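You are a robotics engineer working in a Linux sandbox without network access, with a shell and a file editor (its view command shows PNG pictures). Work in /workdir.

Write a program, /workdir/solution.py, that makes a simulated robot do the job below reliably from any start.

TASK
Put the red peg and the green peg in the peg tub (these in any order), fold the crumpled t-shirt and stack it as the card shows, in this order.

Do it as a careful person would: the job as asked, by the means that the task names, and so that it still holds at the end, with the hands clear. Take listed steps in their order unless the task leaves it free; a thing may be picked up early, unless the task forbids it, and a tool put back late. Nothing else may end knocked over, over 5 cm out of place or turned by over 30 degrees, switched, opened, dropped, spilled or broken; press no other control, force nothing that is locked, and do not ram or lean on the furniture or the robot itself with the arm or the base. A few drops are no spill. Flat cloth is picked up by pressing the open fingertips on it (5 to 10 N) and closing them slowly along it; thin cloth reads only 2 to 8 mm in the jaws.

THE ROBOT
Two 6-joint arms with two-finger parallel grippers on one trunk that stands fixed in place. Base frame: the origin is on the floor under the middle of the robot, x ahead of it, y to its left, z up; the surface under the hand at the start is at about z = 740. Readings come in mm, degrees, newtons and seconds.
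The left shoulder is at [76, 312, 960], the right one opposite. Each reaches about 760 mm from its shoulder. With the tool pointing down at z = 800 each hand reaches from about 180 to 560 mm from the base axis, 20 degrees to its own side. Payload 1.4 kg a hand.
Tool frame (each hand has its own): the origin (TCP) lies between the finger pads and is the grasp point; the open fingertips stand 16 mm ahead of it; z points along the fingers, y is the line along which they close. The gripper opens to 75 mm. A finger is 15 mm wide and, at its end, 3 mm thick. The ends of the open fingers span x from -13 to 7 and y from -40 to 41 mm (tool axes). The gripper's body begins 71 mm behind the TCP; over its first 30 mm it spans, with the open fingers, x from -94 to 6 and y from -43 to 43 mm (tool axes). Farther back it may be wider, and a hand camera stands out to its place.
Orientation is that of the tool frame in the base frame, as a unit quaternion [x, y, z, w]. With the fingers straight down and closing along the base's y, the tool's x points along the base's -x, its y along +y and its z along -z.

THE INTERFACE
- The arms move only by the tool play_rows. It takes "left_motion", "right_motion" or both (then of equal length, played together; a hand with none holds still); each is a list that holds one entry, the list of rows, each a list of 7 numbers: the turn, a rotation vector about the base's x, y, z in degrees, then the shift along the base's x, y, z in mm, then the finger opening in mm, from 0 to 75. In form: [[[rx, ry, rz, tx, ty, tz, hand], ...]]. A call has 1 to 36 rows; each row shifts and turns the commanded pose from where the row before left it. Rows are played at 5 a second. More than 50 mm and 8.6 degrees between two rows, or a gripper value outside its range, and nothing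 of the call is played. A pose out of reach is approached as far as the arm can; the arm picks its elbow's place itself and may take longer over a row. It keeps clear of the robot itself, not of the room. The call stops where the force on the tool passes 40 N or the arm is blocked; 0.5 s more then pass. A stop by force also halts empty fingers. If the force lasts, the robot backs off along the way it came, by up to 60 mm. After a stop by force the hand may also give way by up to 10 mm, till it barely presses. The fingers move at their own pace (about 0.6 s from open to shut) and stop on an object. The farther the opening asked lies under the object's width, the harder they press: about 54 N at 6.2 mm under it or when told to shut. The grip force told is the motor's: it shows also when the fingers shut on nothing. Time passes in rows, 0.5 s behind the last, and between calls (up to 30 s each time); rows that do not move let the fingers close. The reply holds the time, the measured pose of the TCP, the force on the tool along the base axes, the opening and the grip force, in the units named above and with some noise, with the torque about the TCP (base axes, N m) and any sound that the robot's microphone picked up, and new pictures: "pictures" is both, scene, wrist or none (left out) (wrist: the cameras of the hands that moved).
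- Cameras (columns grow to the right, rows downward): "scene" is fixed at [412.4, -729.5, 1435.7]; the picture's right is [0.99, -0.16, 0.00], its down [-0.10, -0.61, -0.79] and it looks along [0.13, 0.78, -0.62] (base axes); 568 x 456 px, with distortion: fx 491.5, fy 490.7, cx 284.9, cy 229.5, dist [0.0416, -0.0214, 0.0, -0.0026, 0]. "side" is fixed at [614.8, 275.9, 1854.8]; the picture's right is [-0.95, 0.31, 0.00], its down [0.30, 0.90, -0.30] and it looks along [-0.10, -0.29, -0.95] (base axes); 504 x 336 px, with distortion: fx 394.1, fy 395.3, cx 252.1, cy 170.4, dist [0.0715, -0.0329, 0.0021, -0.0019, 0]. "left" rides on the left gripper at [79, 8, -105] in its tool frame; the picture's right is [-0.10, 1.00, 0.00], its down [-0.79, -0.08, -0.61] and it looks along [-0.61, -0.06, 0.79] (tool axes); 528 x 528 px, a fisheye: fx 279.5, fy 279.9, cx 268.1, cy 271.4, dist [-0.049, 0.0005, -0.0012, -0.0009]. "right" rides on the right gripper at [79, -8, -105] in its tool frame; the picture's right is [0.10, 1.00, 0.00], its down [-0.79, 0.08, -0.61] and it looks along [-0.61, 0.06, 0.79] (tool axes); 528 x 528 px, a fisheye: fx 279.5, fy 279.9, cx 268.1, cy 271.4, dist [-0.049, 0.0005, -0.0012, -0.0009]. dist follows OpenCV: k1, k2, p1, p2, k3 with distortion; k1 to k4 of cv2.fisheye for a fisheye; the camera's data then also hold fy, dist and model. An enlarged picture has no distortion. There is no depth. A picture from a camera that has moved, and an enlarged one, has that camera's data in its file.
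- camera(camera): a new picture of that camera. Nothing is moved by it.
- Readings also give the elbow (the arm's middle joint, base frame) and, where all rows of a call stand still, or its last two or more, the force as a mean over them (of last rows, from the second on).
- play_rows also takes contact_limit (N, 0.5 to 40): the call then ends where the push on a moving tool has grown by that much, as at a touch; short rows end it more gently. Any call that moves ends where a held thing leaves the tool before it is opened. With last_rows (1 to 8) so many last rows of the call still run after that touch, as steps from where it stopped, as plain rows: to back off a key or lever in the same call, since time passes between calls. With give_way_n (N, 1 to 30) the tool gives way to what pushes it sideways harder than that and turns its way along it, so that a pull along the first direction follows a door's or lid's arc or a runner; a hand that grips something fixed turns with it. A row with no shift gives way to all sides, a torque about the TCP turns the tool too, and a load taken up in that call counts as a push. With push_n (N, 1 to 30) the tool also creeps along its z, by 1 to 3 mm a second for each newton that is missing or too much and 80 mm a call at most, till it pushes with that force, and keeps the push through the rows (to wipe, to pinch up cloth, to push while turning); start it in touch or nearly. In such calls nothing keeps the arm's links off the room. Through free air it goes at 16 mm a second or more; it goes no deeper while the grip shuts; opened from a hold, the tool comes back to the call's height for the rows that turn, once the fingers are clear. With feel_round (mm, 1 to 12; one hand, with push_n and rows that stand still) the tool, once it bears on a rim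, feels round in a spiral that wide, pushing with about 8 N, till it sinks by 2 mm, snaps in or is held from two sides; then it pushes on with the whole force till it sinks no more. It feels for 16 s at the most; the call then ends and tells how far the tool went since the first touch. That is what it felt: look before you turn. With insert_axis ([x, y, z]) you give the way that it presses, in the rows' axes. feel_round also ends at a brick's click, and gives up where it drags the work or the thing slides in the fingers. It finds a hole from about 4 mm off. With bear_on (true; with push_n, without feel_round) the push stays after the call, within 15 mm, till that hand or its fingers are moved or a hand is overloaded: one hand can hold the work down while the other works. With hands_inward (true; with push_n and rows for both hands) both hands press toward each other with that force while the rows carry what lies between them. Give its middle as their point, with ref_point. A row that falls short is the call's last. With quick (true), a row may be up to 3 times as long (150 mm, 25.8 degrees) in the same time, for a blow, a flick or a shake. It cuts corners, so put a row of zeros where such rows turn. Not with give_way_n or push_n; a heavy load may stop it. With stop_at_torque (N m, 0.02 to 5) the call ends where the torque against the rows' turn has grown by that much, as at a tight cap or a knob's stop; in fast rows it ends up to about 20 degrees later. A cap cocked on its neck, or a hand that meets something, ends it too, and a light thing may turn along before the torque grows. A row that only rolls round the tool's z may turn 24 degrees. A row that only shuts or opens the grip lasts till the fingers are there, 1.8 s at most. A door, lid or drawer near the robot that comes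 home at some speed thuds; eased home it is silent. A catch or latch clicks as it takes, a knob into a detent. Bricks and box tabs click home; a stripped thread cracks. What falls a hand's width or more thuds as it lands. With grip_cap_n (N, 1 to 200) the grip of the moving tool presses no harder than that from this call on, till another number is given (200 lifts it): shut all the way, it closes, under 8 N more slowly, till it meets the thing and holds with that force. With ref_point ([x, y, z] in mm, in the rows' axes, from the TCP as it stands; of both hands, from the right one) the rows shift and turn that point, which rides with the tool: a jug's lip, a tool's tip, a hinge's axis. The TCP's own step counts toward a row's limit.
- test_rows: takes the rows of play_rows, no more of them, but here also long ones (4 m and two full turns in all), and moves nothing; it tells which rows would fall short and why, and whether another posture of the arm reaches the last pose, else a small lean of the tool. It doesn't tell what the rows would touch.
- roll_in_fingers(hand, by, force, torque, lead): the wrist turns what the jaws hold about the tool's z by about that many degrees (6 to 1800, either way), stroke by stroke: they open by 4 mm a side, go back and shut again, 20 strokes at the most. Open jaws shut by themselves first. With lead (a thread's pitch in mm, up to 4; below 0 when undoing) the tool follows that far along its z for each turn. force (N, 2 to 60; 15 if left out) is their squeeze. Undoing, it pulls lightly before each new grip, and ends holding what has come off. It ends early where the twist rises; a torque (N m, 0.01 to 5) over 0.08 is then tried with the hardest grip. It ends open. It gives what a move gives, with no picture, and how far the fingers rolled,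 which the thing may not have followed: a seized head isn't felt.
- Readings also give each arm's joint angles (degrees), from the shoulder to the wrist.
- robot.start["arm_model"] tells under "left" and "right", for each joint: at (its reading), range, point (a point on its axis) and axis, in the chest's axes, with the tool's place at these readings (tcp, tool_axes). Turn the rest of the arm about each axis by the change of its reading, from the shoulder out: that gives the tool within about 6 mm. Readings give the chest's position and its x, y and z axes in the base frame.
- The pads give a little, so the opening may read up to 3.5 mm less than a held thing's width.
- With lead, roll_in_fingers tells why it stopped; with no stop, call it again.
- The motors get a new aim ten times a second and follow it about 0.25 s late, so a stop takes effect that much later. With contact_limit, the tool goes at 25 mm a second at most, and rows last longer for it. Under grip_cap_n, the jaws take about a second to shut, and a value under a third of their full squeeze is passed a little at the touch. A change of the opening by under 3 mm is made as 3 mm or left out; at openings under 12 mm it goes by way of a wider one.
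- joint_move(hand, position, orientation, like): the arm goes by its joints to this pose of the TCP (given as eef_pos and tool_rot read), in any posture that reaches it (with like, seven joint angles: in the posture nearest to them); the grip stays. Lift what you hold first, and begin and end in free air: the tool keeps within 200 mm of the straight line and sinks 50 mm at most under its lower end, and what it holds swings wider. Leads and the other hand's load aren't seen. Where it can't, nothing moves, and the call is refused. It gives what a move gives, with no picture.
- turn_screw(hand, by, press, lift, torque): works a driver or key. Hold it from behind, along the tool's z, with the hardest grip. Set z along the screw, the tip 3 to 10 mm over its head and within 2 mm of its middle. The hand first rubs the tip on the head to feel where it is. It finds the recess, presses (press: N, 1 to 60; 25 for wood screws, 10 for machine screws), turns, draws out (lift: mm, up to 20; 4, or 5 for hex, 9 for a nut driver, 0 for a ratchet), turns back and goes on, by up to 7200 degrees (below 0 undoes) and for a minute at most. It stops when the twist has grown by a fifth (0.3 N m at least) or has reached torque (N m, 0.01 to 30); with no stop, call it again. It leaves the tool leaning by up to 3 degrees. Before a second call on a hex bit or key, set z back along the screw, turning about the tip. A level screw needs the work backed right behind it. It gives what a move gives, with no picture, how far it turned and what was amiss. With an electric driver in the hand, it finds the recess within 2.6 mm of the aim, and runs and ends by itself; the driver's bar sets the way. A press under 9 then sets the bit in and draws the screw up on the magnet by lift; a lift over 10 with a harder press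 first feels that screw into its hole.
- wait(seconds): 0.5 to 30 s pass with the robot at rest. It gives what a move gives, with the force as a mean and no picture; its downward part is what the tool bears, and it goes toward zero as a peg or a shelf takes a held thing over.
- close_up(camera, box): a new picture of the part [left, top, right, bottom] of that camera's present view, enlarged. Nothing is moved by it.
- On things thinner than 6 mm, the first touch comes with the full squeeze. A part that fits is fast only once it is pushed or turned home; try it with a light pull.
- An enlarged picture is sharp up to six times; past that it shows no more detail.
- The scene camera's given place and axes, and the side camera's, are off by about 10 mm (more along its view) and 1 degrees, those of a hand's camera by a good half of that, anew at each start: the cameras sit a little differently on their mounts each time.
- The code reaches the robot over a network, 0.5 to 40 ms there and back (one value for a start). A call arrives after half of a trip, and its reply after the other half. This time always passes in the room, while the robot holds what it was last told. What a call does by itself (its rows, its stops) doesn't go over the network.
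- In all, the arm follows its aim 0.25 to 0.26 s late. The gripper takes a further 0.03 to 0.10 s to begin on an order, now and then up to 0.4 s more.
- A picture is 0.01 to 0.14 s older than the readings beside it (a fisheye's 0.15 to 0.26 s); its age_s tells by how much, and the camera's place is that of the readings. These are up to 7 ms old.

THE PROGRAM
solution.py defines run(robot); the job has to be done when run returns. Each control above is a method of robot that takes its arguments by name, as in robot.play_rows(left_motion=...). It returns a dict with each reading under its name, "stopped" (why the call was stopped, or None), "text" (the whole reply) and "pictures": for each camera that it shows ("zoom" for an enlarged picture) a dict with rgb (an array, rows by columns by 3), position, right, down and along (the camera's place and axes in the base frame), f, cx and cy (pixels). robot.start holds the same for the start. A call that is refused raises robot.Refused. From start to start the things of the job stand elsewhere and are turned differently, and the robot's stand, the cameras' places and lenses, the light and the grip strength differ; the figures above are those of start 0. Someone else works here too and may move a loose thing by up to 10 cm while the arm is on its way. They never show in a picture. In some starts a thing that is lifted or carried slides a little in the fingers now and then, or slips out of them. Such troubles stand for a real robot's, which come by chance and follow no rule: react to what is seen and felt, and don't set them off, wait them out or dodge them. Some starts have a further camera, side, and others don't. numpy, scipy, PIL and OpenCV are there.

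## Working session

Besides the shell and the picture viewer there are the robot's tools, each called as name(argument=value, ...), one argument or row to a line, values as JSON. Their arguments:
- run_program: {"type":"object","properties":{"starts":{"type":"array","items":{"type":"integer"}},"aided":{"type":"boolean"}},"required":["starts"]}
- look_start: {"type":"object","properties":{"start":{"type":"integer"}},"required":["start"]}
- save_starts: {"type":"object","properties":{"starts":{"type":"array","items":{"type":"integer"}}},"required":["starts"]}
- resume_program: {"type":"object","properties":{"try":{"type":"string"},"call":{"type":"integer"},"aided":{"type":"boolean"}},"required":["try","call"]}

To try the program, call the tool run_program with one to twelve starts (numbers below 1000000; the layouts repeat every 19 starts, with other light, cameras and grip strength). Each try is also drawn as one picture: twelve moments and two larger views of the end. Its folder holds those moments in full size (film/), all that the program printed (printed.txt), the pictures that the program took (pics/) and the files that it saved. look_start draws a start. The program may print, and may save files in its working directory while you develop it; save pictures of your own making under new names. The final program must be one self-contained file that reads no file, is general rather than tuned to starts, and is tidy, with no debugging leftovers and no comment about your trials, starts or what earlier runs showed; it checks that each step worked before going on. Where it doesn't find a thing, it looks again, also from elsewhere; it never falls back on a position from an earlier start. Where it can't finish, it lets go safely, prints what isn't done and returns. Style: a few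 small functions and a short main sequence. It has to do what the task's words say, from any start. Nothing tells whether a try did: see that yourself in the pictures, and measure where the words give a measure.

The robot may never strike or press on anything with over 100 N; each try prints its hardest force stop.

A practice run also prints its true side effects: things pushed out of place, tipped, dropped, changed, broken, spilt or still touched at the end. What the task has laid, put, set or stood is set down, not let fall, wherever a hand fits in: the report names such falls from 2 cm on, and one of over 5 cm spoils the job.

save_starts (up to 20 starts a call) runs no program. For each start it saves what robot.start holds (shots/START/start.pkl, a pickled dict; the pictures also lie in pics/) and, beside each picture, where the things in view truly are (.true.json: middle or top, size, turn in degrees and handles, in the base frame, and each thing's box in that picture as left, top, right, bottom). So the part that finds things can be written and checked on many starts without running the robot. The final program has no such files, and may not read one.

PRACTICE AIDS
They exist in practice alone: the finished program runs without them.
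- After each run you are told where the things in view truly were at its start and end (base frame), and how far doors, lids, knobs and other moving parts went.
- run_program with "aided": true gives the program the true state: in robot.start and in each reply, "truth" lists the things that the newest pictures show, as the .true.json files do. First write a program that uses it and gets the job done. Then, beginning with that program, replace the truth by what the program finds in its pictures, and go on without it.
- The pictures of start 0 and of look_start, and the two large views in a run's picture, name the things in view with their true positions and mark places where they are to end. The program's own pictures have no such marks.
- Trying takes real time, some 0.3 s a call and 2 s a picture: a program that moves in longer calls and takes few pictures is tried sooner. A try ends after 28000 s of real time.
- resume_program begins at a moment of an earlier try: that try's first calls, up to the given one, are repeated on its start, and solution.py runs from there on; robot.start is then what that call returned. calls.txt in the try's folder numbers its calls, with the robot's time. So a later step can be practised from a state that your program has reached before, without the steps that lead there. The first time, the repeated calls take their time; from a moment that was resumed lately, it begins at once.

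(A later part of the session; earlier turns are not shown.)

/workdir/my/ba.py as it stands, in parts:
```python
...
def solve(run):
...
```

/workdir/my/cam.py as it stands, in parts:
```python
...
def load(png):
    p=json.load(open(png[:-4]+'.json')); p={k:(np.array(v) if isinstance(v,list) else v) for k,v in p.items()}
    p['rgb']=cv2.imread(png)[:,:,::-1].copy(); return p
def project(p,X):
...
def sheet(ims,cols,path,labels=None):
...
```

View /workdir/my/a.png

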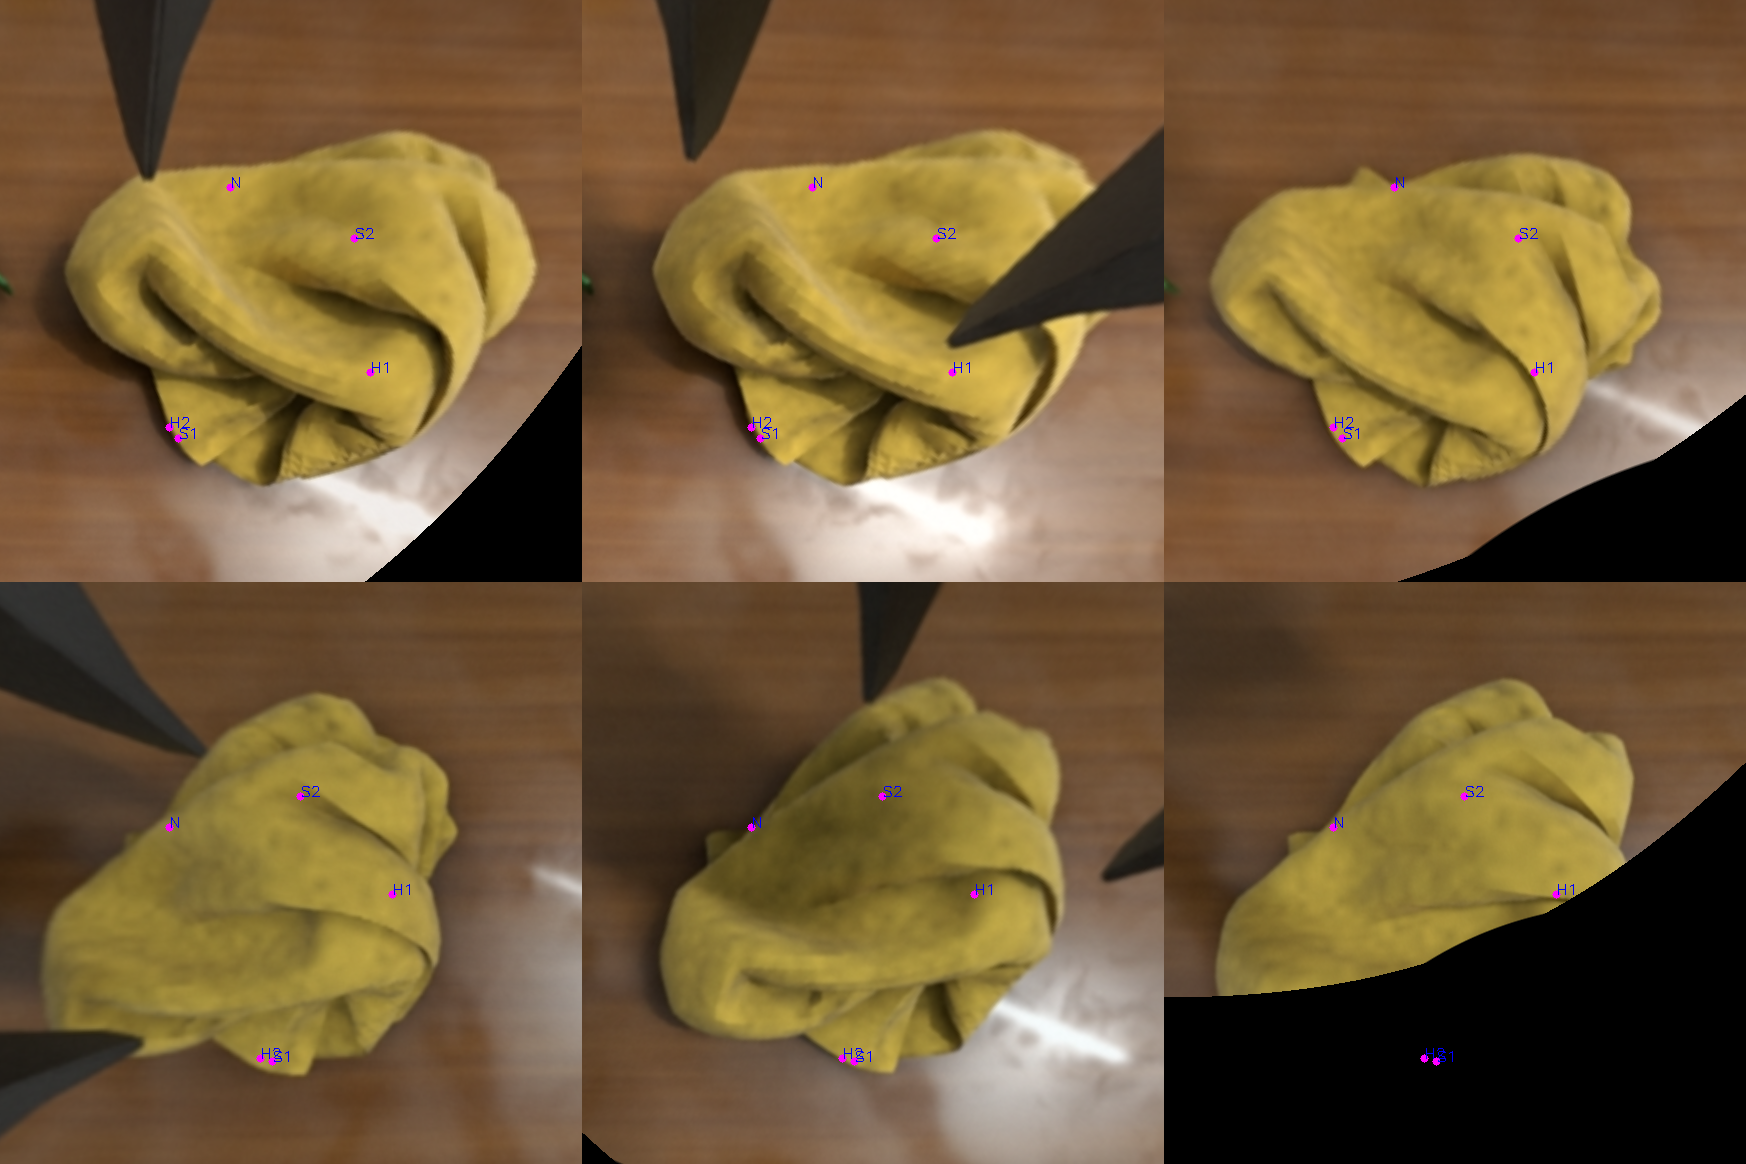

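```bash
cd /workdir; python3 - <<'E'
import sys; sys.path.insert(0,'my')
from cam import *
import pickle
from scipy.spatial.transform import Rotation as Rot
ims=[]
for i in range(6):
  for h in ('left','right'):
    d=pickle.load(open(f'shots/{i}/start.pkl','rb')); p=d['pictures'][h]
    R=Rot.from_quat(d[h+'_tool_rot']).as_matrix(); t=np.array(d[h+'_eef_pos'])
    im=cv2.resize(p['rgb'][220:320,160:380],None,fx=2,fy=2)
    for y in (-39,39):
        for x in (-13,0,7):
            u=project(p,t+R@[x,y,16]); cv2.circle(im,(int((u[0]-160)*2),int((u[1]-220)*2)),2,(0,255,0),-1)
    ims.append(im)
    if i==0: print(h,R.T@(p['position']-t), np.array([p['right'],p['down'],p['along']])@R)
sheet(ims,4,'my/a.png')
E
```

```text
left [  79.49323199    7.08015953 -104.29615242] [[-9.74513532e-02  9.95223425e-01 -7.46838730e-04]
 [-7.86034668e-01 -7.74937624e-02 -6.13272426e-01]
 [-6.10356227e-01 -5.92167229e-02  7.89930070e-01]]
right [  78.85143253   -8.54417713 -104.26571165] [[ 9.77299654e-02  9.95311530e-01 -1.80023060e-04]
 [-7.86284298e-01  7.71327014e-02 -6.12922865e-01]
 [-6.10061504e-01  6.00014335e-02  7.90058997e-01]]
```

View /workdir/my/a.png

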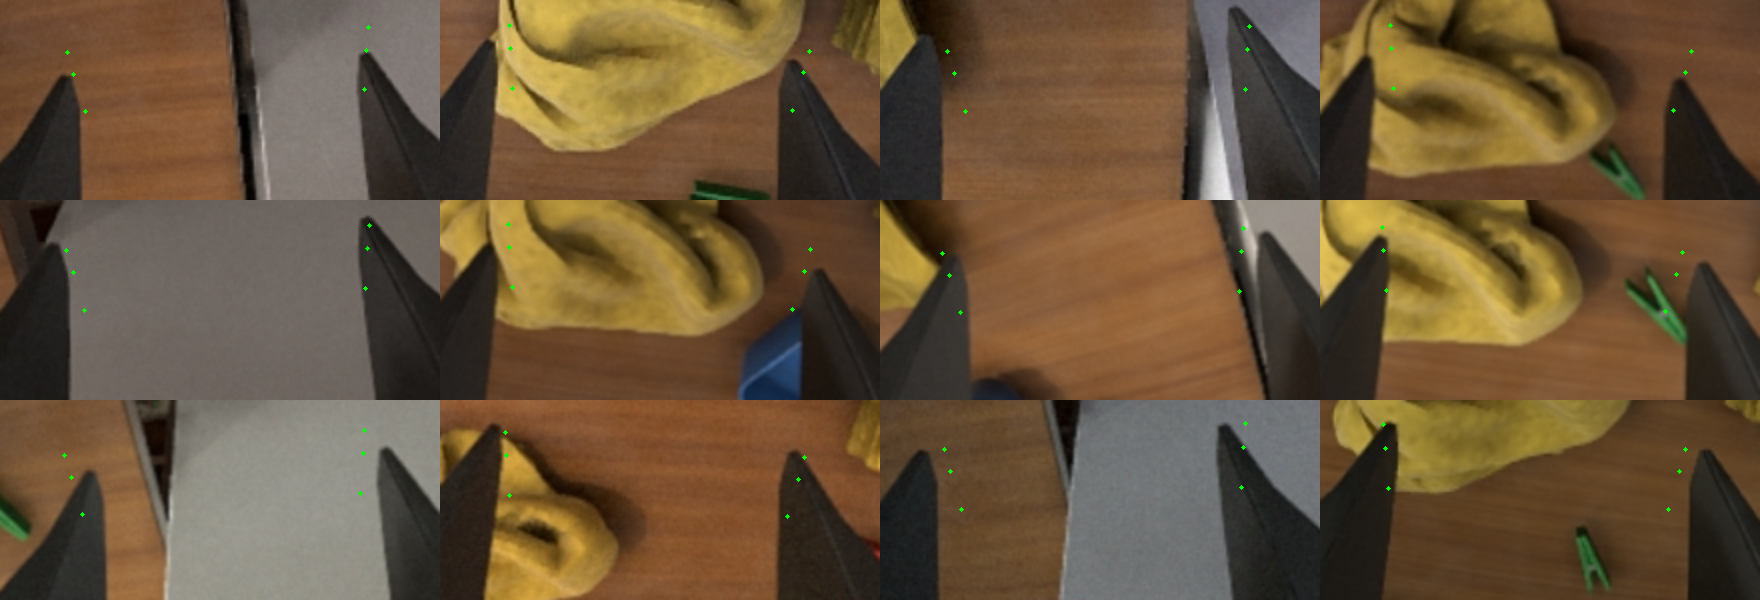

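```bash
cd /workdir; cat > my/kin.py <<'E'
import cv2
import numpy as np
from scipy import ndimage, optimize
from scipy.spatial.transform import Rotation as Rot

TABLE = 740.0
BASE = {'left': np.array([60.0, 300.0, 960.0]), 'right': np.array([60.0, -300.0, 960.0])}
UP = np.array([0.0, 0.0, 1.0])
OPEN = 75.0


# ---------------------------------------------------------------- geometry of the arms

def unit(v):
    return v / np.maximum(np.linalg.norm(v, axis=-1, keepdims=True), 1e-9)


def heading(v):
    return np.degrees(np.arctan2(v[1], v[0]))


def way(angle):
    return np.array([np.cos(np.radians(angle)), np.sin(np.radians(angle))])


def wrap(angle):
    return (angle + 180) % 360 - 180


def at(xy, height):
    return np.array([xy[0], xy[1], TABLE + height])


def tool(yaw, tilt=0.0, lean=0.0):
    """Tool axes: fingers down, tipped by tilt toward the heading yaw, closing across that heading."""
    return Rot.from_euler('ZYX', [yaw, -tilt, lean], degrees=True).as_matrix() @ np.diag([-1.0, 1.0, -1.0])


def posture(hand, pos, rot):
    """Joint angles, stretch of the arm, and each joint's axis and place, for a pose of the tool."""
    x, z = rot[:, 0], rot[:, 2]
    wrist = pos - 166.3 * z - 44.0 * x
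    out = unit((wrist - BASE[hand]) * [1, 1, 0])
    side = np.array([-out[1], out[0], 0])
    pitch = np.arctan2(z @ out, -z[2])
    ahead = np.cos(pitch) * out + np.sin(pitch) * UP
    shoulder = BASE[hand] + 20 * out
    knuckle = wrist - 74 * (np.sin(pitch) * out - np.cos(pitch) * UP)
    span = np.linalg.norm(knuckle - shoulder)
    bend = np.arccos(np.clip((span ** 2 - 264 ** 2 - 252.2 ** 2) / (2 * 264 * 252.2), -1, 1))
    rise = np.arctan2((knuckle - shoulder) @ out, (knuckle - shoulder)[2]) - np.arctan2(252.2 * np.sin(bend), 264 + 252.2 * np.cos(bend))
    elbow = shoulder + 264 * (np.sin(rise) * out + np.cos(rise) * UP)
    angles = np.degrees([np.arctan2(out[1], out[0]), rise, bend + 0.241, np.pi - pitch - rise - bend - 0.241,
                         np.arcsin(np.clip(z @ side, -1, 1)), np.arctan2(x @ np.cross(z, ahead), -x @ ahead)])
    return angles, span, np.array([UP, side, side, side, ahead, z]), np.array([BASE[hand], shoulder, elbow, knuckle, wrist, wrist])


def slack(hand, pos, rot):
    """How far a pose lies inside the arm's limits (degrees; 2 mm of stretch count as one)."""
    (turn, shoulder, elbow, wrist, lean, roll), span, _, _ = posture(hand, pos, rot)
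    return min(110 - abs(turn), shoulder + 60, 115 - shoulder, 160 - elbow, 87 - abs(wrist), 75 - abs(lean), 116 - abs(roll), (514 - span) / 2)


def bearing(hand, pos):
    return heading(np.asarray(pos)[:2] - BASE[hand][:2])


def easy(hand, pos, yaw=None, want=0.0):
    """The tool axes that reach pos with the tilt nearest to the wanted one."""
    yaw = bearing(hand, pos) if yaw is None else yaw
    tilts = sorted(range(-30, 126, 3), key=lambda t: abs(t - want))
    return tool(yaw, max(tilts, key=lambda t: min(3, slack(hand, pos, tool(yaw, t)))))


def bent(hand, pos, rot, errors):
    """The true pose of the tool, from the pose read and the errors of the joints (offsets, then sag)."""
    _, _, axes, places = posture(hand, pos, rot)
    off = errors[:6].copy()
    off[1:4] += errors[6:9] * (np.cross(pos - places[1:4], -UP) @ axes[1]) / 400
    turns = np.radians(off)[:, None] * axes
    return pos + np.cross(turns, pos - places).sum(0), Rot.from_rotvec(turns.sum(0)).as_matrix() @ rot
E
cat > my/see.py <<'E'


# ---------------------------------------------------------------- cameras

class View:
    """A picture and the pose of its camera."""

    def __init__(self, picture):
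        self.rgb, self.place = picture['rgb'], np.array(picture['position'], float)
        self.axes = np.array([picture[k] for k in ('right', 'down', 'along')], float)
        self.focal = np.array([picture['f'], picture.get('fy', picture['f'])])
        self.centre = np.array([picture['cx'], picture['cy']])
        self.dist = np.array(picture.get('dist', np.zeros(4)))
        self.fisheye = picture.get('model') == 'fisheye'
        self.hidden = np.zeros(self.rgb.shape[:2], bool)

    def pixels(self, points):
        d = (points - self.place) @ self.axes.T
        r = np.hypot(d[..., 0], d[..., 1]) + 1e-9
        angle = np.arctan2(r, d[..., 2])
        t = angle if self.fisheye else np.tan(np.minimum(angle, 1.0))
        t = t * (1 + t * t * (self.dist[0] + t * t * self.dist[1]))
        return np.where((angle < (1.04 if self.fisheye else 0.85))[..., None], d[..., :2] * (t / r)[..., None] * self.focal + self.centre, -99)

    def rays(self, pixels):
        """Directions of pixels in the camera's own axes."""
        p = (pixels - self.centre) / self.focal
        t = r = np.linalg.norm(p, axis=-1, keepdims=True)
        for _ in range(6):
            t = r / (1 + t * t * (self.dist[0] + t * t * self.dist[1]))
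        angle = t if self.fisheye else np.arctan(t)
        return np.concatenate([unit(p) * np.sin(angle), np.cos(angle)], -1)

    def above(self, grid, height=0.0):
        """The picture as seen from straight above, on a level plane, and where it shows that plane."""
        uv = self.pixels(grid.points(height)).astype(np.float32)
        return cv2.remap(self.rgb, uv, None, cv2.INTER_LINEAR), cv2.remap(np.uint8(~self.hidden), uv, None, cv2.INTER_NEAREST) > 0


class Grid:
    """Cells on the table: rows run along x, columns along y."""

    def __init__(self, low, high, cell):
        self.low, self.cell = np.array(low, float), cell
        self.shape = tuple(np.ceil((np.array(high) - self.low) / cell).astype(int))

    def xy(self, cells):
        return self.low + np.asarray(cells) * self.cell

    def cells(self, xy):
        return (np.asarray(xy)[..., :2] - self.low) / self.cell

    def points(self, height=0.0):
        return np.dstack([self.xy(np.moveaxis(np.indices(self.shape), 0, -1)), np.full(self.shape, TABLE + height)])


def colours(rgb):
    """Masks of the colours that matter."""
    hue, sat, val = np.moveaxis(cv2.cvtColor(cv2.GaussianBlur(rgb, (0, 0), 0.7).astype(np.float32) / 255, cv2.COLOR_RGB2HSV), -1, 0)
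    lit = val > 0.1
    return {'yellow': lit & (hue > 38) & (hue < 75) & (sat > 0.42), 'wood': lit & (hue > 12) & (hue < 36) & (sat > 0.25),
            'red': lit & ((hue < 11) | (hue > 345)) & (sat > 0.5), 'green': lit & (hue > 85) & (hue < 160) & (sat > 0.35),
            'blue': lit & (hue > 170) & (hue < 240) & (sat > 0.3), 'grey': (sat < 0.3) | (val < 0.15)}


def finger_mask(views):
    """The pixels of a hand's camera that show its own gripper: dark and colourless in every view."""
    rgb = np.array([cv2.GaussianBlur(v.rgb, (0, 0), 0.8) for v in views], float)
    chroma = np.sort(rgb.max(-1) - rgb.min(-1), axis=0)[-2:].mean(0)
    return ndimage.binary_opening(chroma < 0.5 * np.median(chroma[120:220, 150:380]) * 0.8, iterations=1)


def finger_tips(mask):
    """The pixels of the two fingertips."""
    tips = []
    for left in (150, 290):
        parts, _ = ndimage.label(mask[200:345, left:left + 100])
        part = np.argwhere(parts == np.bincount(parts[-1][parts[-1] > 0]).argmax())
        tips.append(part[part[:, 0] <= part[:, 0].min() + 2].mean(0)[::-1] + [left, 199])
    return np.array(tips)


def grain(view):
    """Features of the table's grain: their places, their rays and their descriptors."""
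    grid = Grid(view.place[:2] - 450, view.place[:2] + 450, 1.25)
    rgb, seen = view.above(grid)
    wood = ndimage.minimum_filter(seen & (ndimage.uniform_filter(np.float32(colours(rgb)['wood']), 5) > 0.6), 17)
    grey = cv2.createCLAHE(4, (8, 8)).apply(cv2.cvtColor(rgb, cv2.COLOR_RGB2GRAY))
    keys, codes = cv2.SIFT_create(0, contrastThreshold=0.012).detectAndCompute(grey, np.uint8(wood))
    if codes is None or len(keys) < 2:
        return np.zeros((2, 2)), np.zeros((2, 3)), np.zeros((2, 128))
    xy = grid.xy([k.pt[::-1] for k in keys])
    return xy, unit(np.c_[xy, np.full(len(xy), TABLE)] - view.place) @ view.axes.T, np.sqrt(codes / codes.sum(1, keepdims=True))


def pair_up(one, other):
    """The indices of the features that two views have in common."""
    like = one[2] @ other[2].T * (np.linalg.norm(one[0][:, None] - other[0], axis=2) < 80)
    best = like.argmax(1)
    second, first = np.sqrt(np.maximum(2 - 2 * np.partition(like, -2, axis=1)[:, -2:], 0)).T
    good = np.flatnonzero((first < 0.78 * second) & (first < 0.55) & (like.argmax(0)[best] == np.arange(len(best))))
    return good, best[good]


def mounted(hand, pose, view, errors):
    """The true place and axes of a hand's camera; errors: of the joints, then of the camera's mount."""
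    pos, rot = bent(hand, *pose, errors)
    return (pos + rot @ (pose[1].T @ (view.place - pose[0]) + errors[12:15]),
            view.axes @ pose[1] @ (rot @ Rot.from_rotvec(errors[9:12], degrees=True).as_matrix()).T)


def calibrate(shots, tips):
    """The errors of both arms that make all shots (hand, pose, view) agree on the table's grain."""
    features = [grain(view) for _, _, view in shots]
    pairs = [(i, j, *pair_up(features[i], features[j])) for i in range(len(shots)) for j in range(i)]
    pairs = [(i, j, a[::1 + len(a) // 40], b[::1 + len(a) // 40]) for i, j, a, b in pairs if len(a) >= 5]
    which = np.concatenate([np.tile([i, j], (len(a), 1)) for i, j, a, _ in pairs])
    rays = np.concatenate([np.stack([features[i][1][a], features[j][1][b]], 1) for i, j, a, b in pairs])
    spread = np.r_[np.tile(ERROR_SPREAD, 2), np.full(3 * len(shots), 0.3)]
    hands = list(BASE)

    def misses(x, scale):
        errors, play = (x * spread)[:30].reshape(2, 15) + ERROR_MEAN, Rot.from_rotvec((x * spread)[30:].reshape(-1, 3), degrees=True).as_matrix()
        places, axes = map(np.array, zip(*[mounted(h, pose, view, errors[hands.index(h)]) for h, pose, view in shots]))
        d = np.einsum('npi,npij->npj', rays, (axes @ play)[which])
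        far = (TABLE - places[which][..., 2]) / d[..., 2]
        hits = places[which] + d * far[..., None]
        gap = (hits[:, 0, :2] - hits[:, 1, :2]) * (250 / np.abs(far).mean(1))[:, None]
        size = np.linalg.norm(gap, axis=1, keepdims=True) + 1e-9
        out = [x, (gap / size * scale * np.sqrt(np.log1p((size / scale) ** 2))).ravel()]
        for k, hand in enumerate(hands):
            _, pose, view = next(s for s in shots if s[0] == hand)
            place, seen = mounted(hand, pose, view, np.r_[np.zeros(9), errors[k][9:]])
            out.append(600 * (unit(pose[0] + FINGERTIPS @ pose[1].T - place) @ seen.T - view.rays(tips[hand])).ravel())
        return np.concatenate(out)

    x = np.zeros(len(spread))
    for scale in (15, 4, 1.5):
        x = optimize.least_squares(misses, x, args=(scale,), max_nfev=6).x
    calibrate.info = (len(which), np.median(np.abs(misses(x, 100)[len(x):])), (x * spread)[30:].reshape(-1, 3))
    return dict(zip(hands, (x * spread)[:30].reshape(2, 15) + ERROR_MEAN))


FINGERTIPS = np.array([[3.0, -39.5, 16.0], [3.0, 39.5, 16.0]])
ERROR_MEAN = np.zeros(15)
ERROR_SPREAD = np.array([1, 1, 1, 1.5, 1.5, 1.5, 0.7, 0.7, 1.5, 0.6, 0.6, 0.6, 5, 5, 5])
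E
cat > my/t2.py <<'E'
import sys,pickle,time
exec(open('my/kin.py').read()+open('my/see.py').read())
sys.path.insert(0,'my'); import cam
np.set_printoptions(suppress=True,linewidth=200,precision=1)
def peg(view,name,g):
    grid=Grid(g[:2]-70,g[:2]+70,1.); rgb,seen=view.above(grid,8); m=colours(rgb)[name]&seen
    m=ndimage.binary_opening(m)
    if m.sum()<300: return
    c,s,a=cv2.minAreaRect(np.float32(grid.xy(np.argwhere(m))))
    if 66<max(s)<80 and min(s)<32: return np.array(c)-g[:2]
ims=[]
for s in (3,0,13,18):
    log=pickle.load(open(f'runs/004_start{s}/calib.pkl','rb'))
    shots=[(e['cam'],(np.array(e['last'][e['cam']+'_eef_pos']),Rot.from_quat(e['last'][e['cam']+'_tool_rot']).as_matrix()),View(e['pic'])) for e in log if e['cam'] in BASE]
    t0=time.time(); tips={}
    for h in BASE:
        vs=[v for a,_,v in shots if a==h]; m=finger_mask(vs); tips[h]=finger_tips(m)
        for v in vs: v.hidden=ndimage.binary_dilation(m,iterations=3)
        im=np.uint8(m)*255; [cv2.circle(im,tuple(np.int32(t)),3,128,-1) for t in tips[h]]; ims.append(im[::2,::2])
    E=calibrate(shots,tips); print(s,time.time()-t0,calibrate.info[:2],calibrate.info[2].std(0))
    truth={t['name']:t for e in log for t in e['last']['truth'] if 'centre' in t}
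    for h in BASE:
        print(h,E[h]); o=[]
        for a,pose,v in shots:
            if a!=h: continue
            v.place,v.axes=mounted(h,pose,v,E[h])
            o+=[(c[0],np.round(r).astype(int).tolist()) for c in ('red','green') if (r:=peg(v,c,np.array(truth[c+' peg']['centre']))) is not None]
        print('   ',*sorted(o))
cam.sheet(ims,8,'my/a.png')
E
python3 my/t2.py
```

```text
3 11.116010904312134 (2293, np.float64(3.356482632120483)) [0.2 0.2 0.6]
left [ 1.2 -1.9  1.2  3.2 -1.   0.2  0.2  1.6  0.8  0.4 -0.9  0.1 -2.4 -3.3  5.6]
    ('g', [-21, -5]) ('g', [-17, 5]) ('g', [-14, 5]) ('g', [-13, 6]) ('g', [-12, 7]) ('r', [-24, 10]) ('r', [-22, 9]) ('r', [-20, 3]) ('r', [-18, 12]) ('r', [-15, 14])
right [ 1.6  0.1  0.   1.3  0.1 -2.6 -0.5  0.8  1.7  0.4 -0.2  0.3 -5.3 -1.1  9.8]
    ('g', [-14, 16]) ('g', [-13, 16]) ('g', [-12, 13]) ('g', [-11, 11]) ('g', [-9, 9]) ('g', [-9, 11]) ('g', [-8, 7]) ('g', [-6, 9])
0 28.52409553527832 (2118, np.float64(9.625479520895148)) [0.2 0.3 0.4]
left [-0.1 -2.2  0.8 -0.8 -0.3 -0.   0.7  1.3 -0.3  0.1 -0.3  0.3  3.   2.6  2.7]
    ('g', [-6, -4]) ('g', [-5, -13]) ('g', [2, -9]) ('g', [2, 0]) ('r', [-4, 0]) ('r', [-3, 0]) ('r', [-3, 1]) ('r', [-2, -5]) ('r', [-2, -2]) ('r', [-2, 6]) ('r', [3, -1])
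right [-0.6 -0.8  0.9 -0.5  2.4 -0.2 -0.1  1.   0.6 -0.7  0.1  0.9 -0.7  4.6  1.6]
    ('g', [-4, -6]) ('g', [0, -2]) ('g', [0, -1]) ('g', [1, 1]) ('g', [4, 4])
13 20.74383854866028 (2189, np.float64(12.719533759569908)) [0.4 0.3 0.5]
left [-0.9 -1.5  1.2  0.4 -0.3  2.  -0.9  0.6  4.  -0.5  0.5  0.4 -4.3  2.3  5.3]
    ('g', [-11, -25]) ('g', [-9, -10]) ('r', [-9, -8]) ('r', [-5, -9]) ('r', [-4, -10]) ('r', [-3, -12]) ('r', [-3, -6]) ('r', [0, -9])
right [-1.1  0.4  0.6  1.5  1.4 -1.2 -1.1  0.6  1.6  0.2  0.1  0.6  4.6  5.4 -8.9]
    ('g', [-9, -7]) ('g', [-9, -6]) ('g', [-8, -9]) ('g', [-6, -8]) ('r', [-2, -4]) ('r', [5, 3])
18 9.044037818908691 (1967, np.float64(3.110121150567079)) [0.3 0.5 1.1]
left [  0.6  -2.9   2.4   1.1  -1.4   1.6  -0.    2.9   0.8  -0.3  -1.    0.9 -12.5   6.   12.5]
    ('g', [-26, 3]) ('r', [-28, 7]) ('r', [-25, 2]) ('r', [-22, -5]) ('r', [-20, 6]) ('r', [-19, -1]) ('r', [-19, 1]) ('r', [-18, 5]) ('r', [-17, 4])
right [ 1.   0.2 -0.6  4.   0.1  1.8 -0.8  1.8  2.5 -0.  -0.1  0.3  8.2  5.2 -5.6]
    ('g', [-23, 14]) ('g', [-22, 7]) ('r', [-34, 7]) ('r', [-21, 3])
```

```bash
cd /workdir; cat > my/t3.py <<'E'
import sys,pickle,time
exec(open('my/kin.py').read()+open('my/see.py').read())
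sys.path.insert(0,'my'); import cam
np.set_printoptions(suppress=True,linewidth=200,precision=1)
for s in (0,):
    log=pickle.load(open(f'runs/004_start{s}/calib.pkl','rb'))
    ba=pickle.load(open(f'runs/004_start{s}/ba.pkl','rb'))
    shots=[(e['cam'],(np.array(e['last'][e['cam']+'_eef_pos']),Rot.from_quat(e['last'][e['cam']+'_tool_rot']).as_matrix()),View(e['pic'])) for e in log if e['cam'] in BASE]
    shots.sort(key=lambda s:s[0])
    for (h,p,v),b in zip(shots,ba):
        v.place=v.place+b[5][3:]; v.axes=v.axes@Rot.from_rotvec(b[5][:3],degrees=True).as_matrix().T
    F=[grain(v) for _,_,v in shots]; print([len(f[0]) for f in F])
    for i in range(16):
        o=''
        for j in range(i):
            a,b=pair_up(F[i],F[j]); d=np.linalg.norm(F[i][0][a]-F[j][0][b],axis=1)
            o+='%3d/%-3d '%((d<3).sum(),len(a))
        print(o)
    ims=[]
    for k in (0,1,8,13):
        v=shots[k][2]; g=Grid((100,-500),(900,500),2); im=v.above(g)[0].copy()
        for c in g.cells(F[k][0]): cv2.circle(im,(int(c[1]),int(c[0])),1,(0,255,0),-1)
        ims.append(im[::-1,::-1])
    cam.sheet(ims,4,'my/a.png')
E
python3 my/t3.py
```

```text
[2052, 1810, 1841, 2441, 1931, 2871, 1307, 1925, 3350, 2394, 1745, 2702, 1827, 3609, 1809, 4556]

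  4/29  
  2/21    3/18  
  5/33    5/34    3/26  
  2/22    3/31    0/24    5/28  
  1/27   10/51    2/37    6/45    6/39  
  1/21    3/23    0/11    1/21    0/9     0/7   
  3/29    1/28    2/28    6/38    3/14    3/15    0/27  
  0/27    0/11    0/8     0/16    0/5     1/17    0/24    0/17  
  1/14    1/15    0/8     0/14    1/10    1/14    0/20    0/11   30/77  
  1/14    0/14    0/12    0/12    0/10    1/21    0/17    1/12   17/38    8/36  
  0/12    0/12    1/12    0/12    0/9     0/18    0/15    1/7    13/38   10/45    5/32  
  0/9     1/9     1/10    0/13    1/14    1/17    0/12    0/5     3/21    6/31    7/28   11/31  
  1/13    1/19    0/6     0/16    2/13    0/29    0/17    0/15   33/76   23/73   14/52    5/49    8/44  
  0/10    0/8     0/4     0/9     0/0     0/5     0/9     0/5    29/59    7/38    1/16    7/32    0/8     3/26  
  0/23    0/10    1/4     0/13    0/5     0/15    1/17    1/10   19/69    4/39    5/36    8/51    3/9     7/41   10/55  
```

View /workdir/my/a.png

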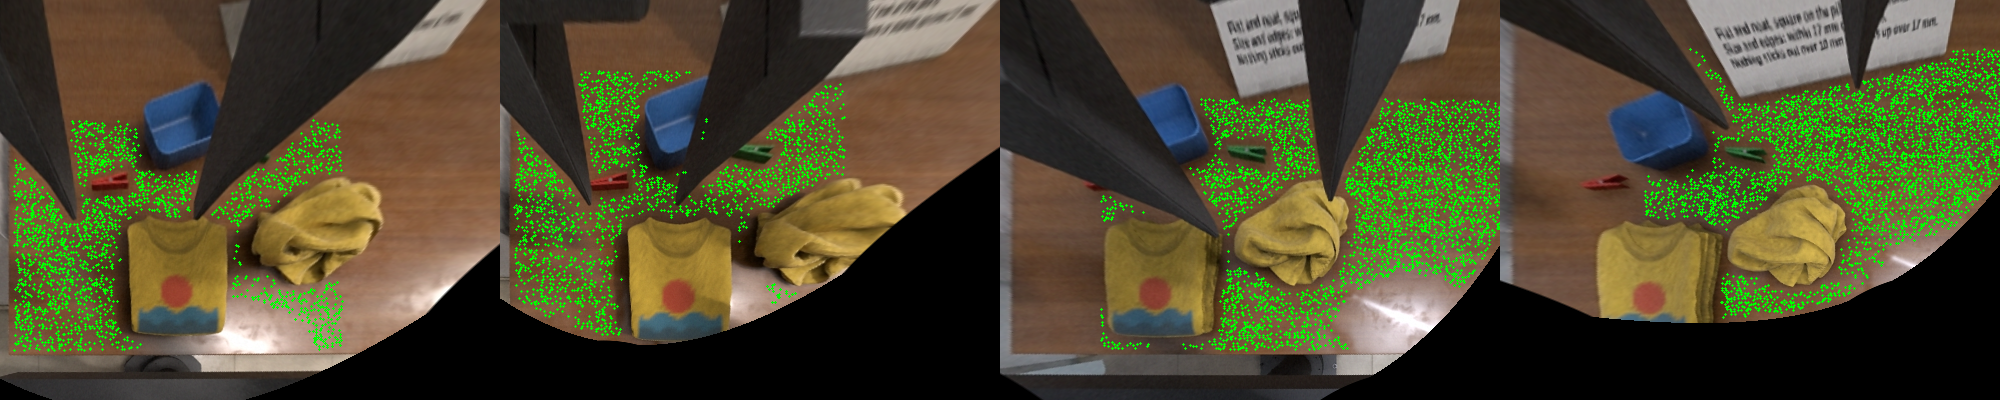

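```bash
cd /workdir; python3 - <<'E'
s=open('my/see.py').read()
a=s.index('def grain(view):'); b=s.index('FINGERTIPS = np.array')
new='''def grain(view, grid):
    """The table's grain as seen from above, and the places where a whole patch of it shows."""
    rgb, seen = view.above(grid)
    near = np.linalg.norm(grid.points() - view.place, axis=2) < 2.2 * (view.place[2] - TABLE)
    wood = np.float32(ndimage.minimum_filter(seen & near & (ndimage.uniform_filter(np.float32(colours(rgb)['wood']), 3) > 0.5), 7))
    grey = np.log(rgb[..., :2].sum(-1, dtype=np.float32) + 20)
    fine, broad = (cv2.GaussianBlur(grey * wood, (0, 0), s) / (cv2.GaussianBlur(wood, (0, 0), s) + 1e-6) for s in (0.9, 5))
    return (fine - broad) * wood, ndimage.uniform_filter(wood, 2 * PATCH + 1) > 0.85


def shifts(one, other, reach):
    """Patches of grain that two views share: their cells in each, and how sure each direction is."""
    found, edge = [], PATCH + reach
    shared = np.argwhere((one[1] & other[1])[edge:-edge:18, edge:-edge:18]) * 18 + edge
    for r, c in shared[::1 + len(shared) // 50]:
        patch = one[0][r - PATCH:r + PATCH + 1, c - PATCH:c + PATCH + 1]
        score = cv2.matchTemplate(other[0][r - edge:r + edge + 1, c - edge:c + edge + 1], patch, cv2.TM_CCOEFF_NORMED)
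        i, j = np.unravel_index(score.argmax(), score.shape)
        if score[i, j] > 0.6 and 0 < i < 2 * reach and 0 < j < 2 * reach:
            s = score[i - 1:i + 2, j - 1:j + 2]
            twist = (s[0, 2] + s[2, 0] - s[0, 0] - s[2, 2]) / 4
            sharp = np.array([[2 * s[1, 1] - s[0, 1] - s[2, 1], twist], [twist, 2 * s[1, 1] - s[1, 0] - s[1, 2]]]) + 0.002 * np.eye(2)
            if np.linalg.det(sharp) > 0:
                step = np.linalg.solve(sharp, [s[2, 1] - s[0, 1], s[1, 2] - s[1, 0]]).clip(-2, 2) / 2
                found.append(((r, c), (r + i - reach + step[0], c + j - reach + step[1]), np.linalg.cholesky(sharp / np.trace(sharp))))
    return found


def mounted(hand, pose, picture, errors):
    """The true place and axes of a hand's camera; errors: of the joints, then of the camera's mount."""
    pos, rot = bent(hand, *pose, errors)
    axes = np.array([picture[k] for k in ('right', 'down', 'along')]) @ pose[1]
    return (pos + rot @ (pose[1].T @ (picture['position'] - pose[0]) + errors[12:15]),
            axes @ (rot @ Rot.from_rotvec(errors[9:12], degrees=True).as_matrix()).T)


def calibrate(shots, hidden, tips):
    """The errors of both arms that make all shots (hand, pose, picture) agree on the table's grain."""
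    hands, grid = list(BASE), Grid((60, -800), (860, 700), 2.0)
    views = [View(picture, hidden[hand]) for hand, _, picture in shots]
    spread = np.r_[ERROR_SPREAD, ERROR_SPREAD, np.full(3 * len(shots), 0.3)]

    def errors(x):
        return dict(zip(hands, (x * spread)[:30].reshape(2, 15) + ERROR_MEAN))

    def cameras(x):
        places, axes = zip(*[mounted(*shot, errors(x)[shot[0]]) for shot in shots])
        return np.array(places), np.array(axes) @ Rot.from_rotvec((x * spread)[30:].reshape(-1, 3), degrees=True).as_matrix()

    def misses(x, which, rays, weights, scale):
        places, axes = cameras(x)
        d = np.einsum('npi,npij->npj', rays, axes[which])
        far = (TABLE - places[which][..., 2]) / d[..., 2]
        hits = (places[which] + d * far[..., None])[..., :2]
        gap = np.einsum('ni,nij->nj', hits[:, 0] - hits[:, 1], weights) * (300 / far.mean(1))[:, None]
        size = np.linalg.norm(gap, axis=1, keepdims=True) + 1e-9
        out = [x, (gap / size * scale * np.sqrt(np.log1p((size / scale) ** 2))).ravel()]
        for hand in hands:
            k = [shot[0] for shot in shots].index(hand)
            place, seen = mounted(*shots[k], np.r_[np.zeros(9), errors(x)[hand][9:]])
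            pos, rot = shots[k][1]
            out.append(500 * (unit(pos + FINGERTIPS @ rot.T - place) @ seen.T - views[k].rays(tips[hand])).ravel())
        return np.concatenate(out)

    x = np.zeros(len(spread))
    for reach, scales in ((22, (10, 3)), (10, (3,)), (5, (1.5,))):
        for view, place, axes in zip(views, *cameras(x)):
            view.place, view.axes = place, axes
        grains = [grain(view, grid) for view in views]
        pairs = [((i, j), [unit(at(grid.xy(cell), 0) - views[k].place) @ views[k].axes.T for k, cell in ((i, a), (j, b))], weight)
                 for i in range(len(views)) for j in range(i) for a, b, weight in shifts(grains[i], grains[j], reach)]
        for scale in scales:
            x = optimize.least_squares(misses, x, args=(*map(np.array, zip(*pairs)), scale), max_nfev=5).x
        calibrate.info.append((len(pairs), round(np.median(np.abs(misses(x, *map(np.array, zip(*pairs)), 100)[len(x):])),2)))
    calibrate.play = (x * spread)[30:].reshape(-1, 3)
    return errors(x)


calibrate.info=[]
PATCH = 16
'''
s=s[:a]+new+s[b:]
s=s.replace("def __init__(self, picture):","def __init__(self, picture, hidden=None):").replace("self.hidden = np.zeros(self.rgb.shape[:2], bool)","self.hidden = np.zeros(self.rgb.shape[:2], bool) if hidden is None else hidden")
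open('my/see.py','w').write(s)
s=open('my/t2.py').read()
a=s.index('for s in (3,0')
s=s[:a]+'''for s in (3,0,13,18):
    log=pickle.load(open(f'runs/004_start{s}/calib.pkl','rb'))
    shots=[(e['cam'],(np.array(e['last'][e['cam']+'_eef_pos']),Rot.from_quat(e['last'][e['cam']+'_tool_rot']).as_matrix()),e['pic']) for e in log if e['cam'] in BASE]
    t0=time.time(); tips={}; hid={}
    for h in BASE:
        vs=[View(v) for a,_,v in shots if a==h]; m=finger_mask(vs); tips[h]=finger_tips(m)
        hid[h]=ndimage.binary_dilation(m,iterations=3)
        im=np.uint8(m)*255; [cv2.circle(im,tuple(np.int32(t)),3,128,-1) for t in tips[h]]; ims.append(im[::2,::2])
    calibrate.info=[]
    E=calibrate(shots,hid,tips); print(s,round(time.time()-t0),calibrate.info,calibrate.play.std(0))
    truth={t['name']:t for e in log for t in e['last']['truth'] if 'centre' in t}
    for h in BASE:
        print(h,E[h]); o=[]
        for a,pose,pic in shots:
            if a!=h: continue
            v=View(pic,hid[h]); v.place,v.axes=mounted(h,pose,pic,E[h])
            o+=[c[0]+'%+d%+d'%tuple(np.round(r)) for c in ('red','green') if (r:=peg(v,c,np.array(truth[c+' peg']['centre']))) is not None]
        print('   ',*sorted(o))
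cam.sheet(ims,8,'my/a.png')
'''
open('my/t2.py','w').write(s)
E
python3 my/t2.py
```

```text
3 8 [(2115, np.float64(0.37)), (2112, np.float64(0.31)), (1962, np.float64(0.25))] [0.3 0.3 0.5]
left [ 1.7 -1.6  1.5  3.1 -0.9  0.5 -0.6  2.3  0.3  0.7 -1.1 -0.  -2.  -2.7  5.9]
    g-11+9 g-16+8 g-16+9 g-18+7 g-23-1 r-18+18 r-25+8 r-26+14 r-27+11 r-28+17
right [ 1.8  0.3 -0.4  1.7 -0.1 -2.9 -0.4  0.2  1.9  0.4 -0.3  0.2 -5.5 -1.1 10.1]
    g-12+12 g-13+17 g-13+18 g-6+11 g-8+11 g-8+8 g-9+12 g-9+14
0 8 [(1644, np.float64(0.43)), (1822, np.float64(0.31)), (1694, np.float64(0.26))] [0.3 0.3 0.5]
left [-0.4 -1.7  1.  -1.2 -0.1 -0.2  0.3  1.   1.2  0.3 -0.2  0.2  2.6  3.   2.6]
    g+3-2 g+4-10 g-5-11 g-5-5 r+0-6 r+1-3 r+5-3 r-1+4 r-2-3 r-3-1 r-4+0
right [-0.6 -0.8  1.1 -0.9  2.3 -0.3 -0.   0.7  0.8 -0.9  0.1  1.  -0.9  4.2  1.8]
    g+2+0 g+2-1 g+3+3 g+5+5 g-1-5
13 8 [(1766, np.float64(0.46)), (1835, np.float64(0.38)), (1619, np.float64(0.35))] [0.4 0.3 0.5]
left [-0.3 -1.4  1.2 -0.1  0.1  1.3  0.   2.2 -1.7 -0.1 -1.   0.6 -0.6  3.6  6. ]
    g-10+1 g-13-9 g-5+0 r-10+1 r-11+5 r-12+1 r-14-2 r-14-3 r-15+0 r-8+2
right [ 0.3  0.1  0.7  1.1  1.4 -1.7 -0.9  1.3  1.2  0.2 -0.3  0.9  5.1  5.6 -7.5]
    g-11+3 g-11+4 g-15+5 g-15+6 r-12+6 r-4-3
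18 8 [(1926, np.float64(0.44)), (1939, np.float64(0.35)), (1833, np.float64(0.32))] [0.5 0.5 1.2]
left [ -0.1  -1.8   1.2   2.   -1.4   1.5  -0.8   3.3   0.3  -0.7  -1.4   0.8 -11.3   5.   12.4]
    g-26-5 r-15-2 r-16-1 r-18-3 r-19-5 r-20+2 r-20-13 r-24-3 r-25+2
right [-0.1 -0.5  0.5  3.6  0.5  1.  -1.6  3.   1.7  0.3 -0.5  0.7  9.3  6.3 -5.1]
    g-20-1 r-29+0 r-9-12
```

```bash
cd /workdir; python3 - <<'E'
s=open('my/kin.py').read()
a=s.index('def bent(')
s=s[:a]+'''def bent(hand, pos, rot, errors):
    """The true pose of the tool, from the pose read and its errors (turn and shift, in the arm's own plane)."""
    plane = Rot.from_euler('z', bearing(hand, pos), degrees=True).as_matrix()
    return pos + plane @ errors[3:6], Rot.from_rotvec(plane @ errors[:3], degrees=True).as_matrix() @ rot
'''
open('my/kin.py','w').write(s)
s=open('my/see.py').read()
s=s.replace("errors[12:15]","errors[9:12]@np.eye(3)").replace("from_rotvec(errors[9:12], d","from_rotvec(errors[6:9], d").replace("@np.eye(3)","")
s=s.replace("np.full(3 * len(shots), 0.3)]","np.tile(PLAY_SPREAD, len(shots))]")
s=s.replace("[:30].reshape(2, 15) + ERROR_MEAN","[:24].reshape(2, 12)")
s=s.replace('''        places, axes = zip(*[mounted(*shot, errors(x)[shot[0]]) for shot in shots])
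        return np.array(places), np.array(axes) @ Rot.from_rotvec((x * spread)[30:].reshape(-1, 3), degrees=True).as_matrix()
''','''        play = np.pad((x * spread)[24:].reshape(-1, 6), ((0, 0), (0, 6)))
        return map(np.array, zip(*[mounted(*shot, errors(x)[shot[0]] + p) for shot, p in zip(shots, play)]))
''')
s=s.replace("np.r_[np.zeros(9), errors(x)[hand][9:]]","np.r_[np.zeros(6), errors(x)[hand][6:]]").replace("(x * spread)[30:].reshape(-1, 3)\n    return errors(x)","(x * spread)[24:].reshape(-1, 6); calibrate.cams=list(zip(*cameras(x)))\n    return errors(x)")
a=s.index('ERROR_MEAN = ')
s=s[:a]+'''ERROR_SPREAD = np.array([2, 2, 2, 2, 2, 3, 0.6, 0.6, 0.6, 5, 5, 5])
PLAY_SPREAD = np.array([0.4, 0.5, 0.8, 1.5, 1.5, 1.5])
'''
open('my/see.py','w').write(s)
s=open('my/t2.py').read()
s=s.replace("for a,pose,pic in shots:","for (a,pose,pic),cc in zip(shots,calibrate.cams):").replace("v.place,v.axes=mounted(h,pose,pic,E[h])","v.place,v.axes=cc")
open('my/t2.py','w').write(s)
E
python3 my/t2.py
```

```text
3 9 [(2115, np.float64(0.24)), (2121, np.float64(0.19)), (1981, np.float64(0.17))] [0.3 0.5 0.6 2.  2.4 2.4]
left [-0.8  2.8 -0.1 -3.8  2.6  1.7  0.6 -0.2  0.4 -3.2 -2.4  3.9]
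    g+0-1 g+1-3 g-1-2 g-1-3 g-2-1 r+0+2 r+0+2 r+2+2 r-1+2 r-2+2 r-2+2
right [-0.6  0.7  2.6 -2.7 -1.8  1.3 -0.   0.3 -0.1 -6.1 -2.6  8.7]
    g+1+1 g+1+2 g+3+1 g+3+1 g+3+1 g+3+6 g+4+1 g-2+3
0 7 [(1644, np.float64(0.33)), (1751, np.float64(0.22)), (1710, np.float64(0.19))] [0.2 0.4 0.6 1.6 1.8 1.1]
left [-0.3 -1.3  0.3 -2.2  1.3  2.1  0.3 -0.   0.3  2.5  3.   2.1]
    g+1+1 g+2-1 g+2-3 g+4-4 r+0+2 r+0+3 r+0+4 r+1+4 r+3+3 r-1+2 r-1+3
right [ 1.8 -0.3 -0.4 -0.5  0.7  1.2 -1.2  0.2  0.5 -0.8  3.1  1.3]
    g+4+2 g+4+3 g+5+2 g+5+3 g+6+2
13 6 [(1766, np.float64(0.36)), (1779, np.float64(0.29)), (1676, np.float64(0.24))] [0.3 0.2 0.5 1.8 2.1 1.7]
left [-0.1  0.4 -1.5 -2.5  2.3  0.5 -0.2 -0.1  0.8 -2.5  3.7  5.3]
    g+0-3 g+1-2 g+3-3 r-1+1 r-2+1 r-2+2 r-2+2 r-3+0 r-3+0 r-3+3
right [ 0.7  1.3  1.1 -2.8 -0.3 -0.8 -0.3  0.5  0.1  3.9  3.3 -9.6]
    g-2+2 g-3+0 g-3+0 g-3-1 r-2+3
18 7 [(1926, np.float64(0.3)), (2036, np.float64(0.2)), (1832, np.float64(0.17))] [0.4 0.8 1.3 2.8 3.4 3.6]
left [ -0.7   1.5  -1.6  -5.4   4.1   3.7  -0.1  -0.4   1.  -12.9   6.8  11.1]
    g-1-3 r+0+2 r+0+3 r-1+0 r-1+3 r-1+3 r-1+3 r-1+3 r-2+3
right [ 0.2  2.7 -1.5 -6.2 -3.3  3.4 -0.2  0.6  0.3  7.9  4.8 -8.2]
    g-2-1 r-2-2 r-2-2
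```

```bash
cd /workdir; cat > my/t4.py <<'E'
import sys,pickle,time
exec(open('my/kin.py').read()+open('my/see.py').read())
sys.path.insert(0,'my'); import cam
np.set_printoptions(suppress=True,linewidth=200,precision=1)
log=pickle.load(open(f'runs/004_start3/calib.pkl','rb'))
ims=[]
for h,region in (('right',Grid((180,-640),(680,20),20.)),('right',Grid((180,-480),(680,60),20.)),('left',Grid((160,-100),(700,400),20.))):
    es=[e for e in log if e['cam']==h]; hid=ndimage.binary_dilation(finger_mask([View(e['pic']) for e in es]),iterations=3); hid[400:]=True
    e=es[0]; p0=np.array(e['last'][h+'_eef_pos']); R0=Rot.from_quat(e['last'][h+'_tool_rot']).as_matrix(); v=View(e['pic'],hid)
    c=R0.T@(v.place-p0); ax=v.axes@R0; P=region.points()
    def score(x):
        R=tool(*x[3:]); v.place=x[:3]+R@c; v.axes=ax@R.T
        uv=v.pixels(P).round().astype(int); ok=(uv.min(-1)>=0)&(uv.max(-1)<528); ok[ok]=~hid[uv[ok][:,1],uv[ok][:,0]]
        cs=unit(v.place-P)[...,2]
        return -(ok*(0.5+cs**2)).mean()+max(0,4-slack(h,x[:3],R))*.05
    for yr in ((-170,-60),(-60,60),(60,170)):
        r=optimize.differential_evolution(score,[(200,600),(-600,400),(900,1400),yr,(-45,70),(-70,70)],seed=1,maxiter=60,popsize=12,polish=False)
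        score(r.x); print(h,r.x,round(r.fun,3),'cam',v.place,posture(h,r.x[:3],tool(*r.x[3:]))[0])
        ims.append(np.uint8(v.above(Grid((0,-900),(900,500),4.))[1][::-1,::-1])*200)
cam.sheet(ims,3,'my/a.png')
E
time python3 my/t4.py
```

```text
right [ 332.5 -388.7 1130.2 -142.   -25.6   12.9] -1.288 cam [ 336.4 -348.5 1254.8] [ -37.9  -14.2   91.9   82.4   20.7 -110.8]
right [ 381.2 -333.1 1110.9   58.7   -6.   -26.8] -1.169 cam [ 310.2 -370.  1214.5] [ 11.1   4.5  75.5  83.  -21.9  52.4]
right [ 348.7 -285.4 1146.   122.8  -17.7  -21.4] -1.295 cam [ 345.9 -340.5 1264.7] [ 16.6 -15.2  87.5  81.9  -9.8 111.8]
right [ 321.8 -311.8 1087.6 -131.   -23.5    5.9] -1.301 cam [ 329.5 -277.2 1213.6] [ -24.3  -17.3  102.2   82.1   20.5 -110.3]
right [ 368.9 -227.7 1101.8  -59.8   -9.4   23.3] -1.234 cam [ 297.  -197.3 1206.8] [ -4.    3.   79.1  82.9  20.3 -60.5]
right [ 358.2 -183.2 1118.4  138.8  -17.1  -15.3] -1.33 cam [ 378.  -229.2 1239.4] [ 35.2  -5.7  84.7  81.6 -12.4 108. ]
left [ 330.6   99.7 1148.7 -153.   -17.7   20.1] -1.327 cam [ 357.6  144.7 1269. ] [ -49.    -3.5   76.8   82.5   11.2 -109.5]
left [ 387.   183.1 1101.5   57.3  -14.2  -23.1] -1.265 cam [ 316.8  164.5 1210.9] [ -2.6   9.2  73.7  82.9 -23.1  65.6]
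left [ 369.1  215.9 1160.2   88.5  -16.2  -25.8] -1.297 cam [ 314.4  166.8 1269.1] [  0.5  -5.8  77.2  82.4 -15.5  95.4]
real	0m6.335s
user	0m6.416s
sys	0m0.128s
```

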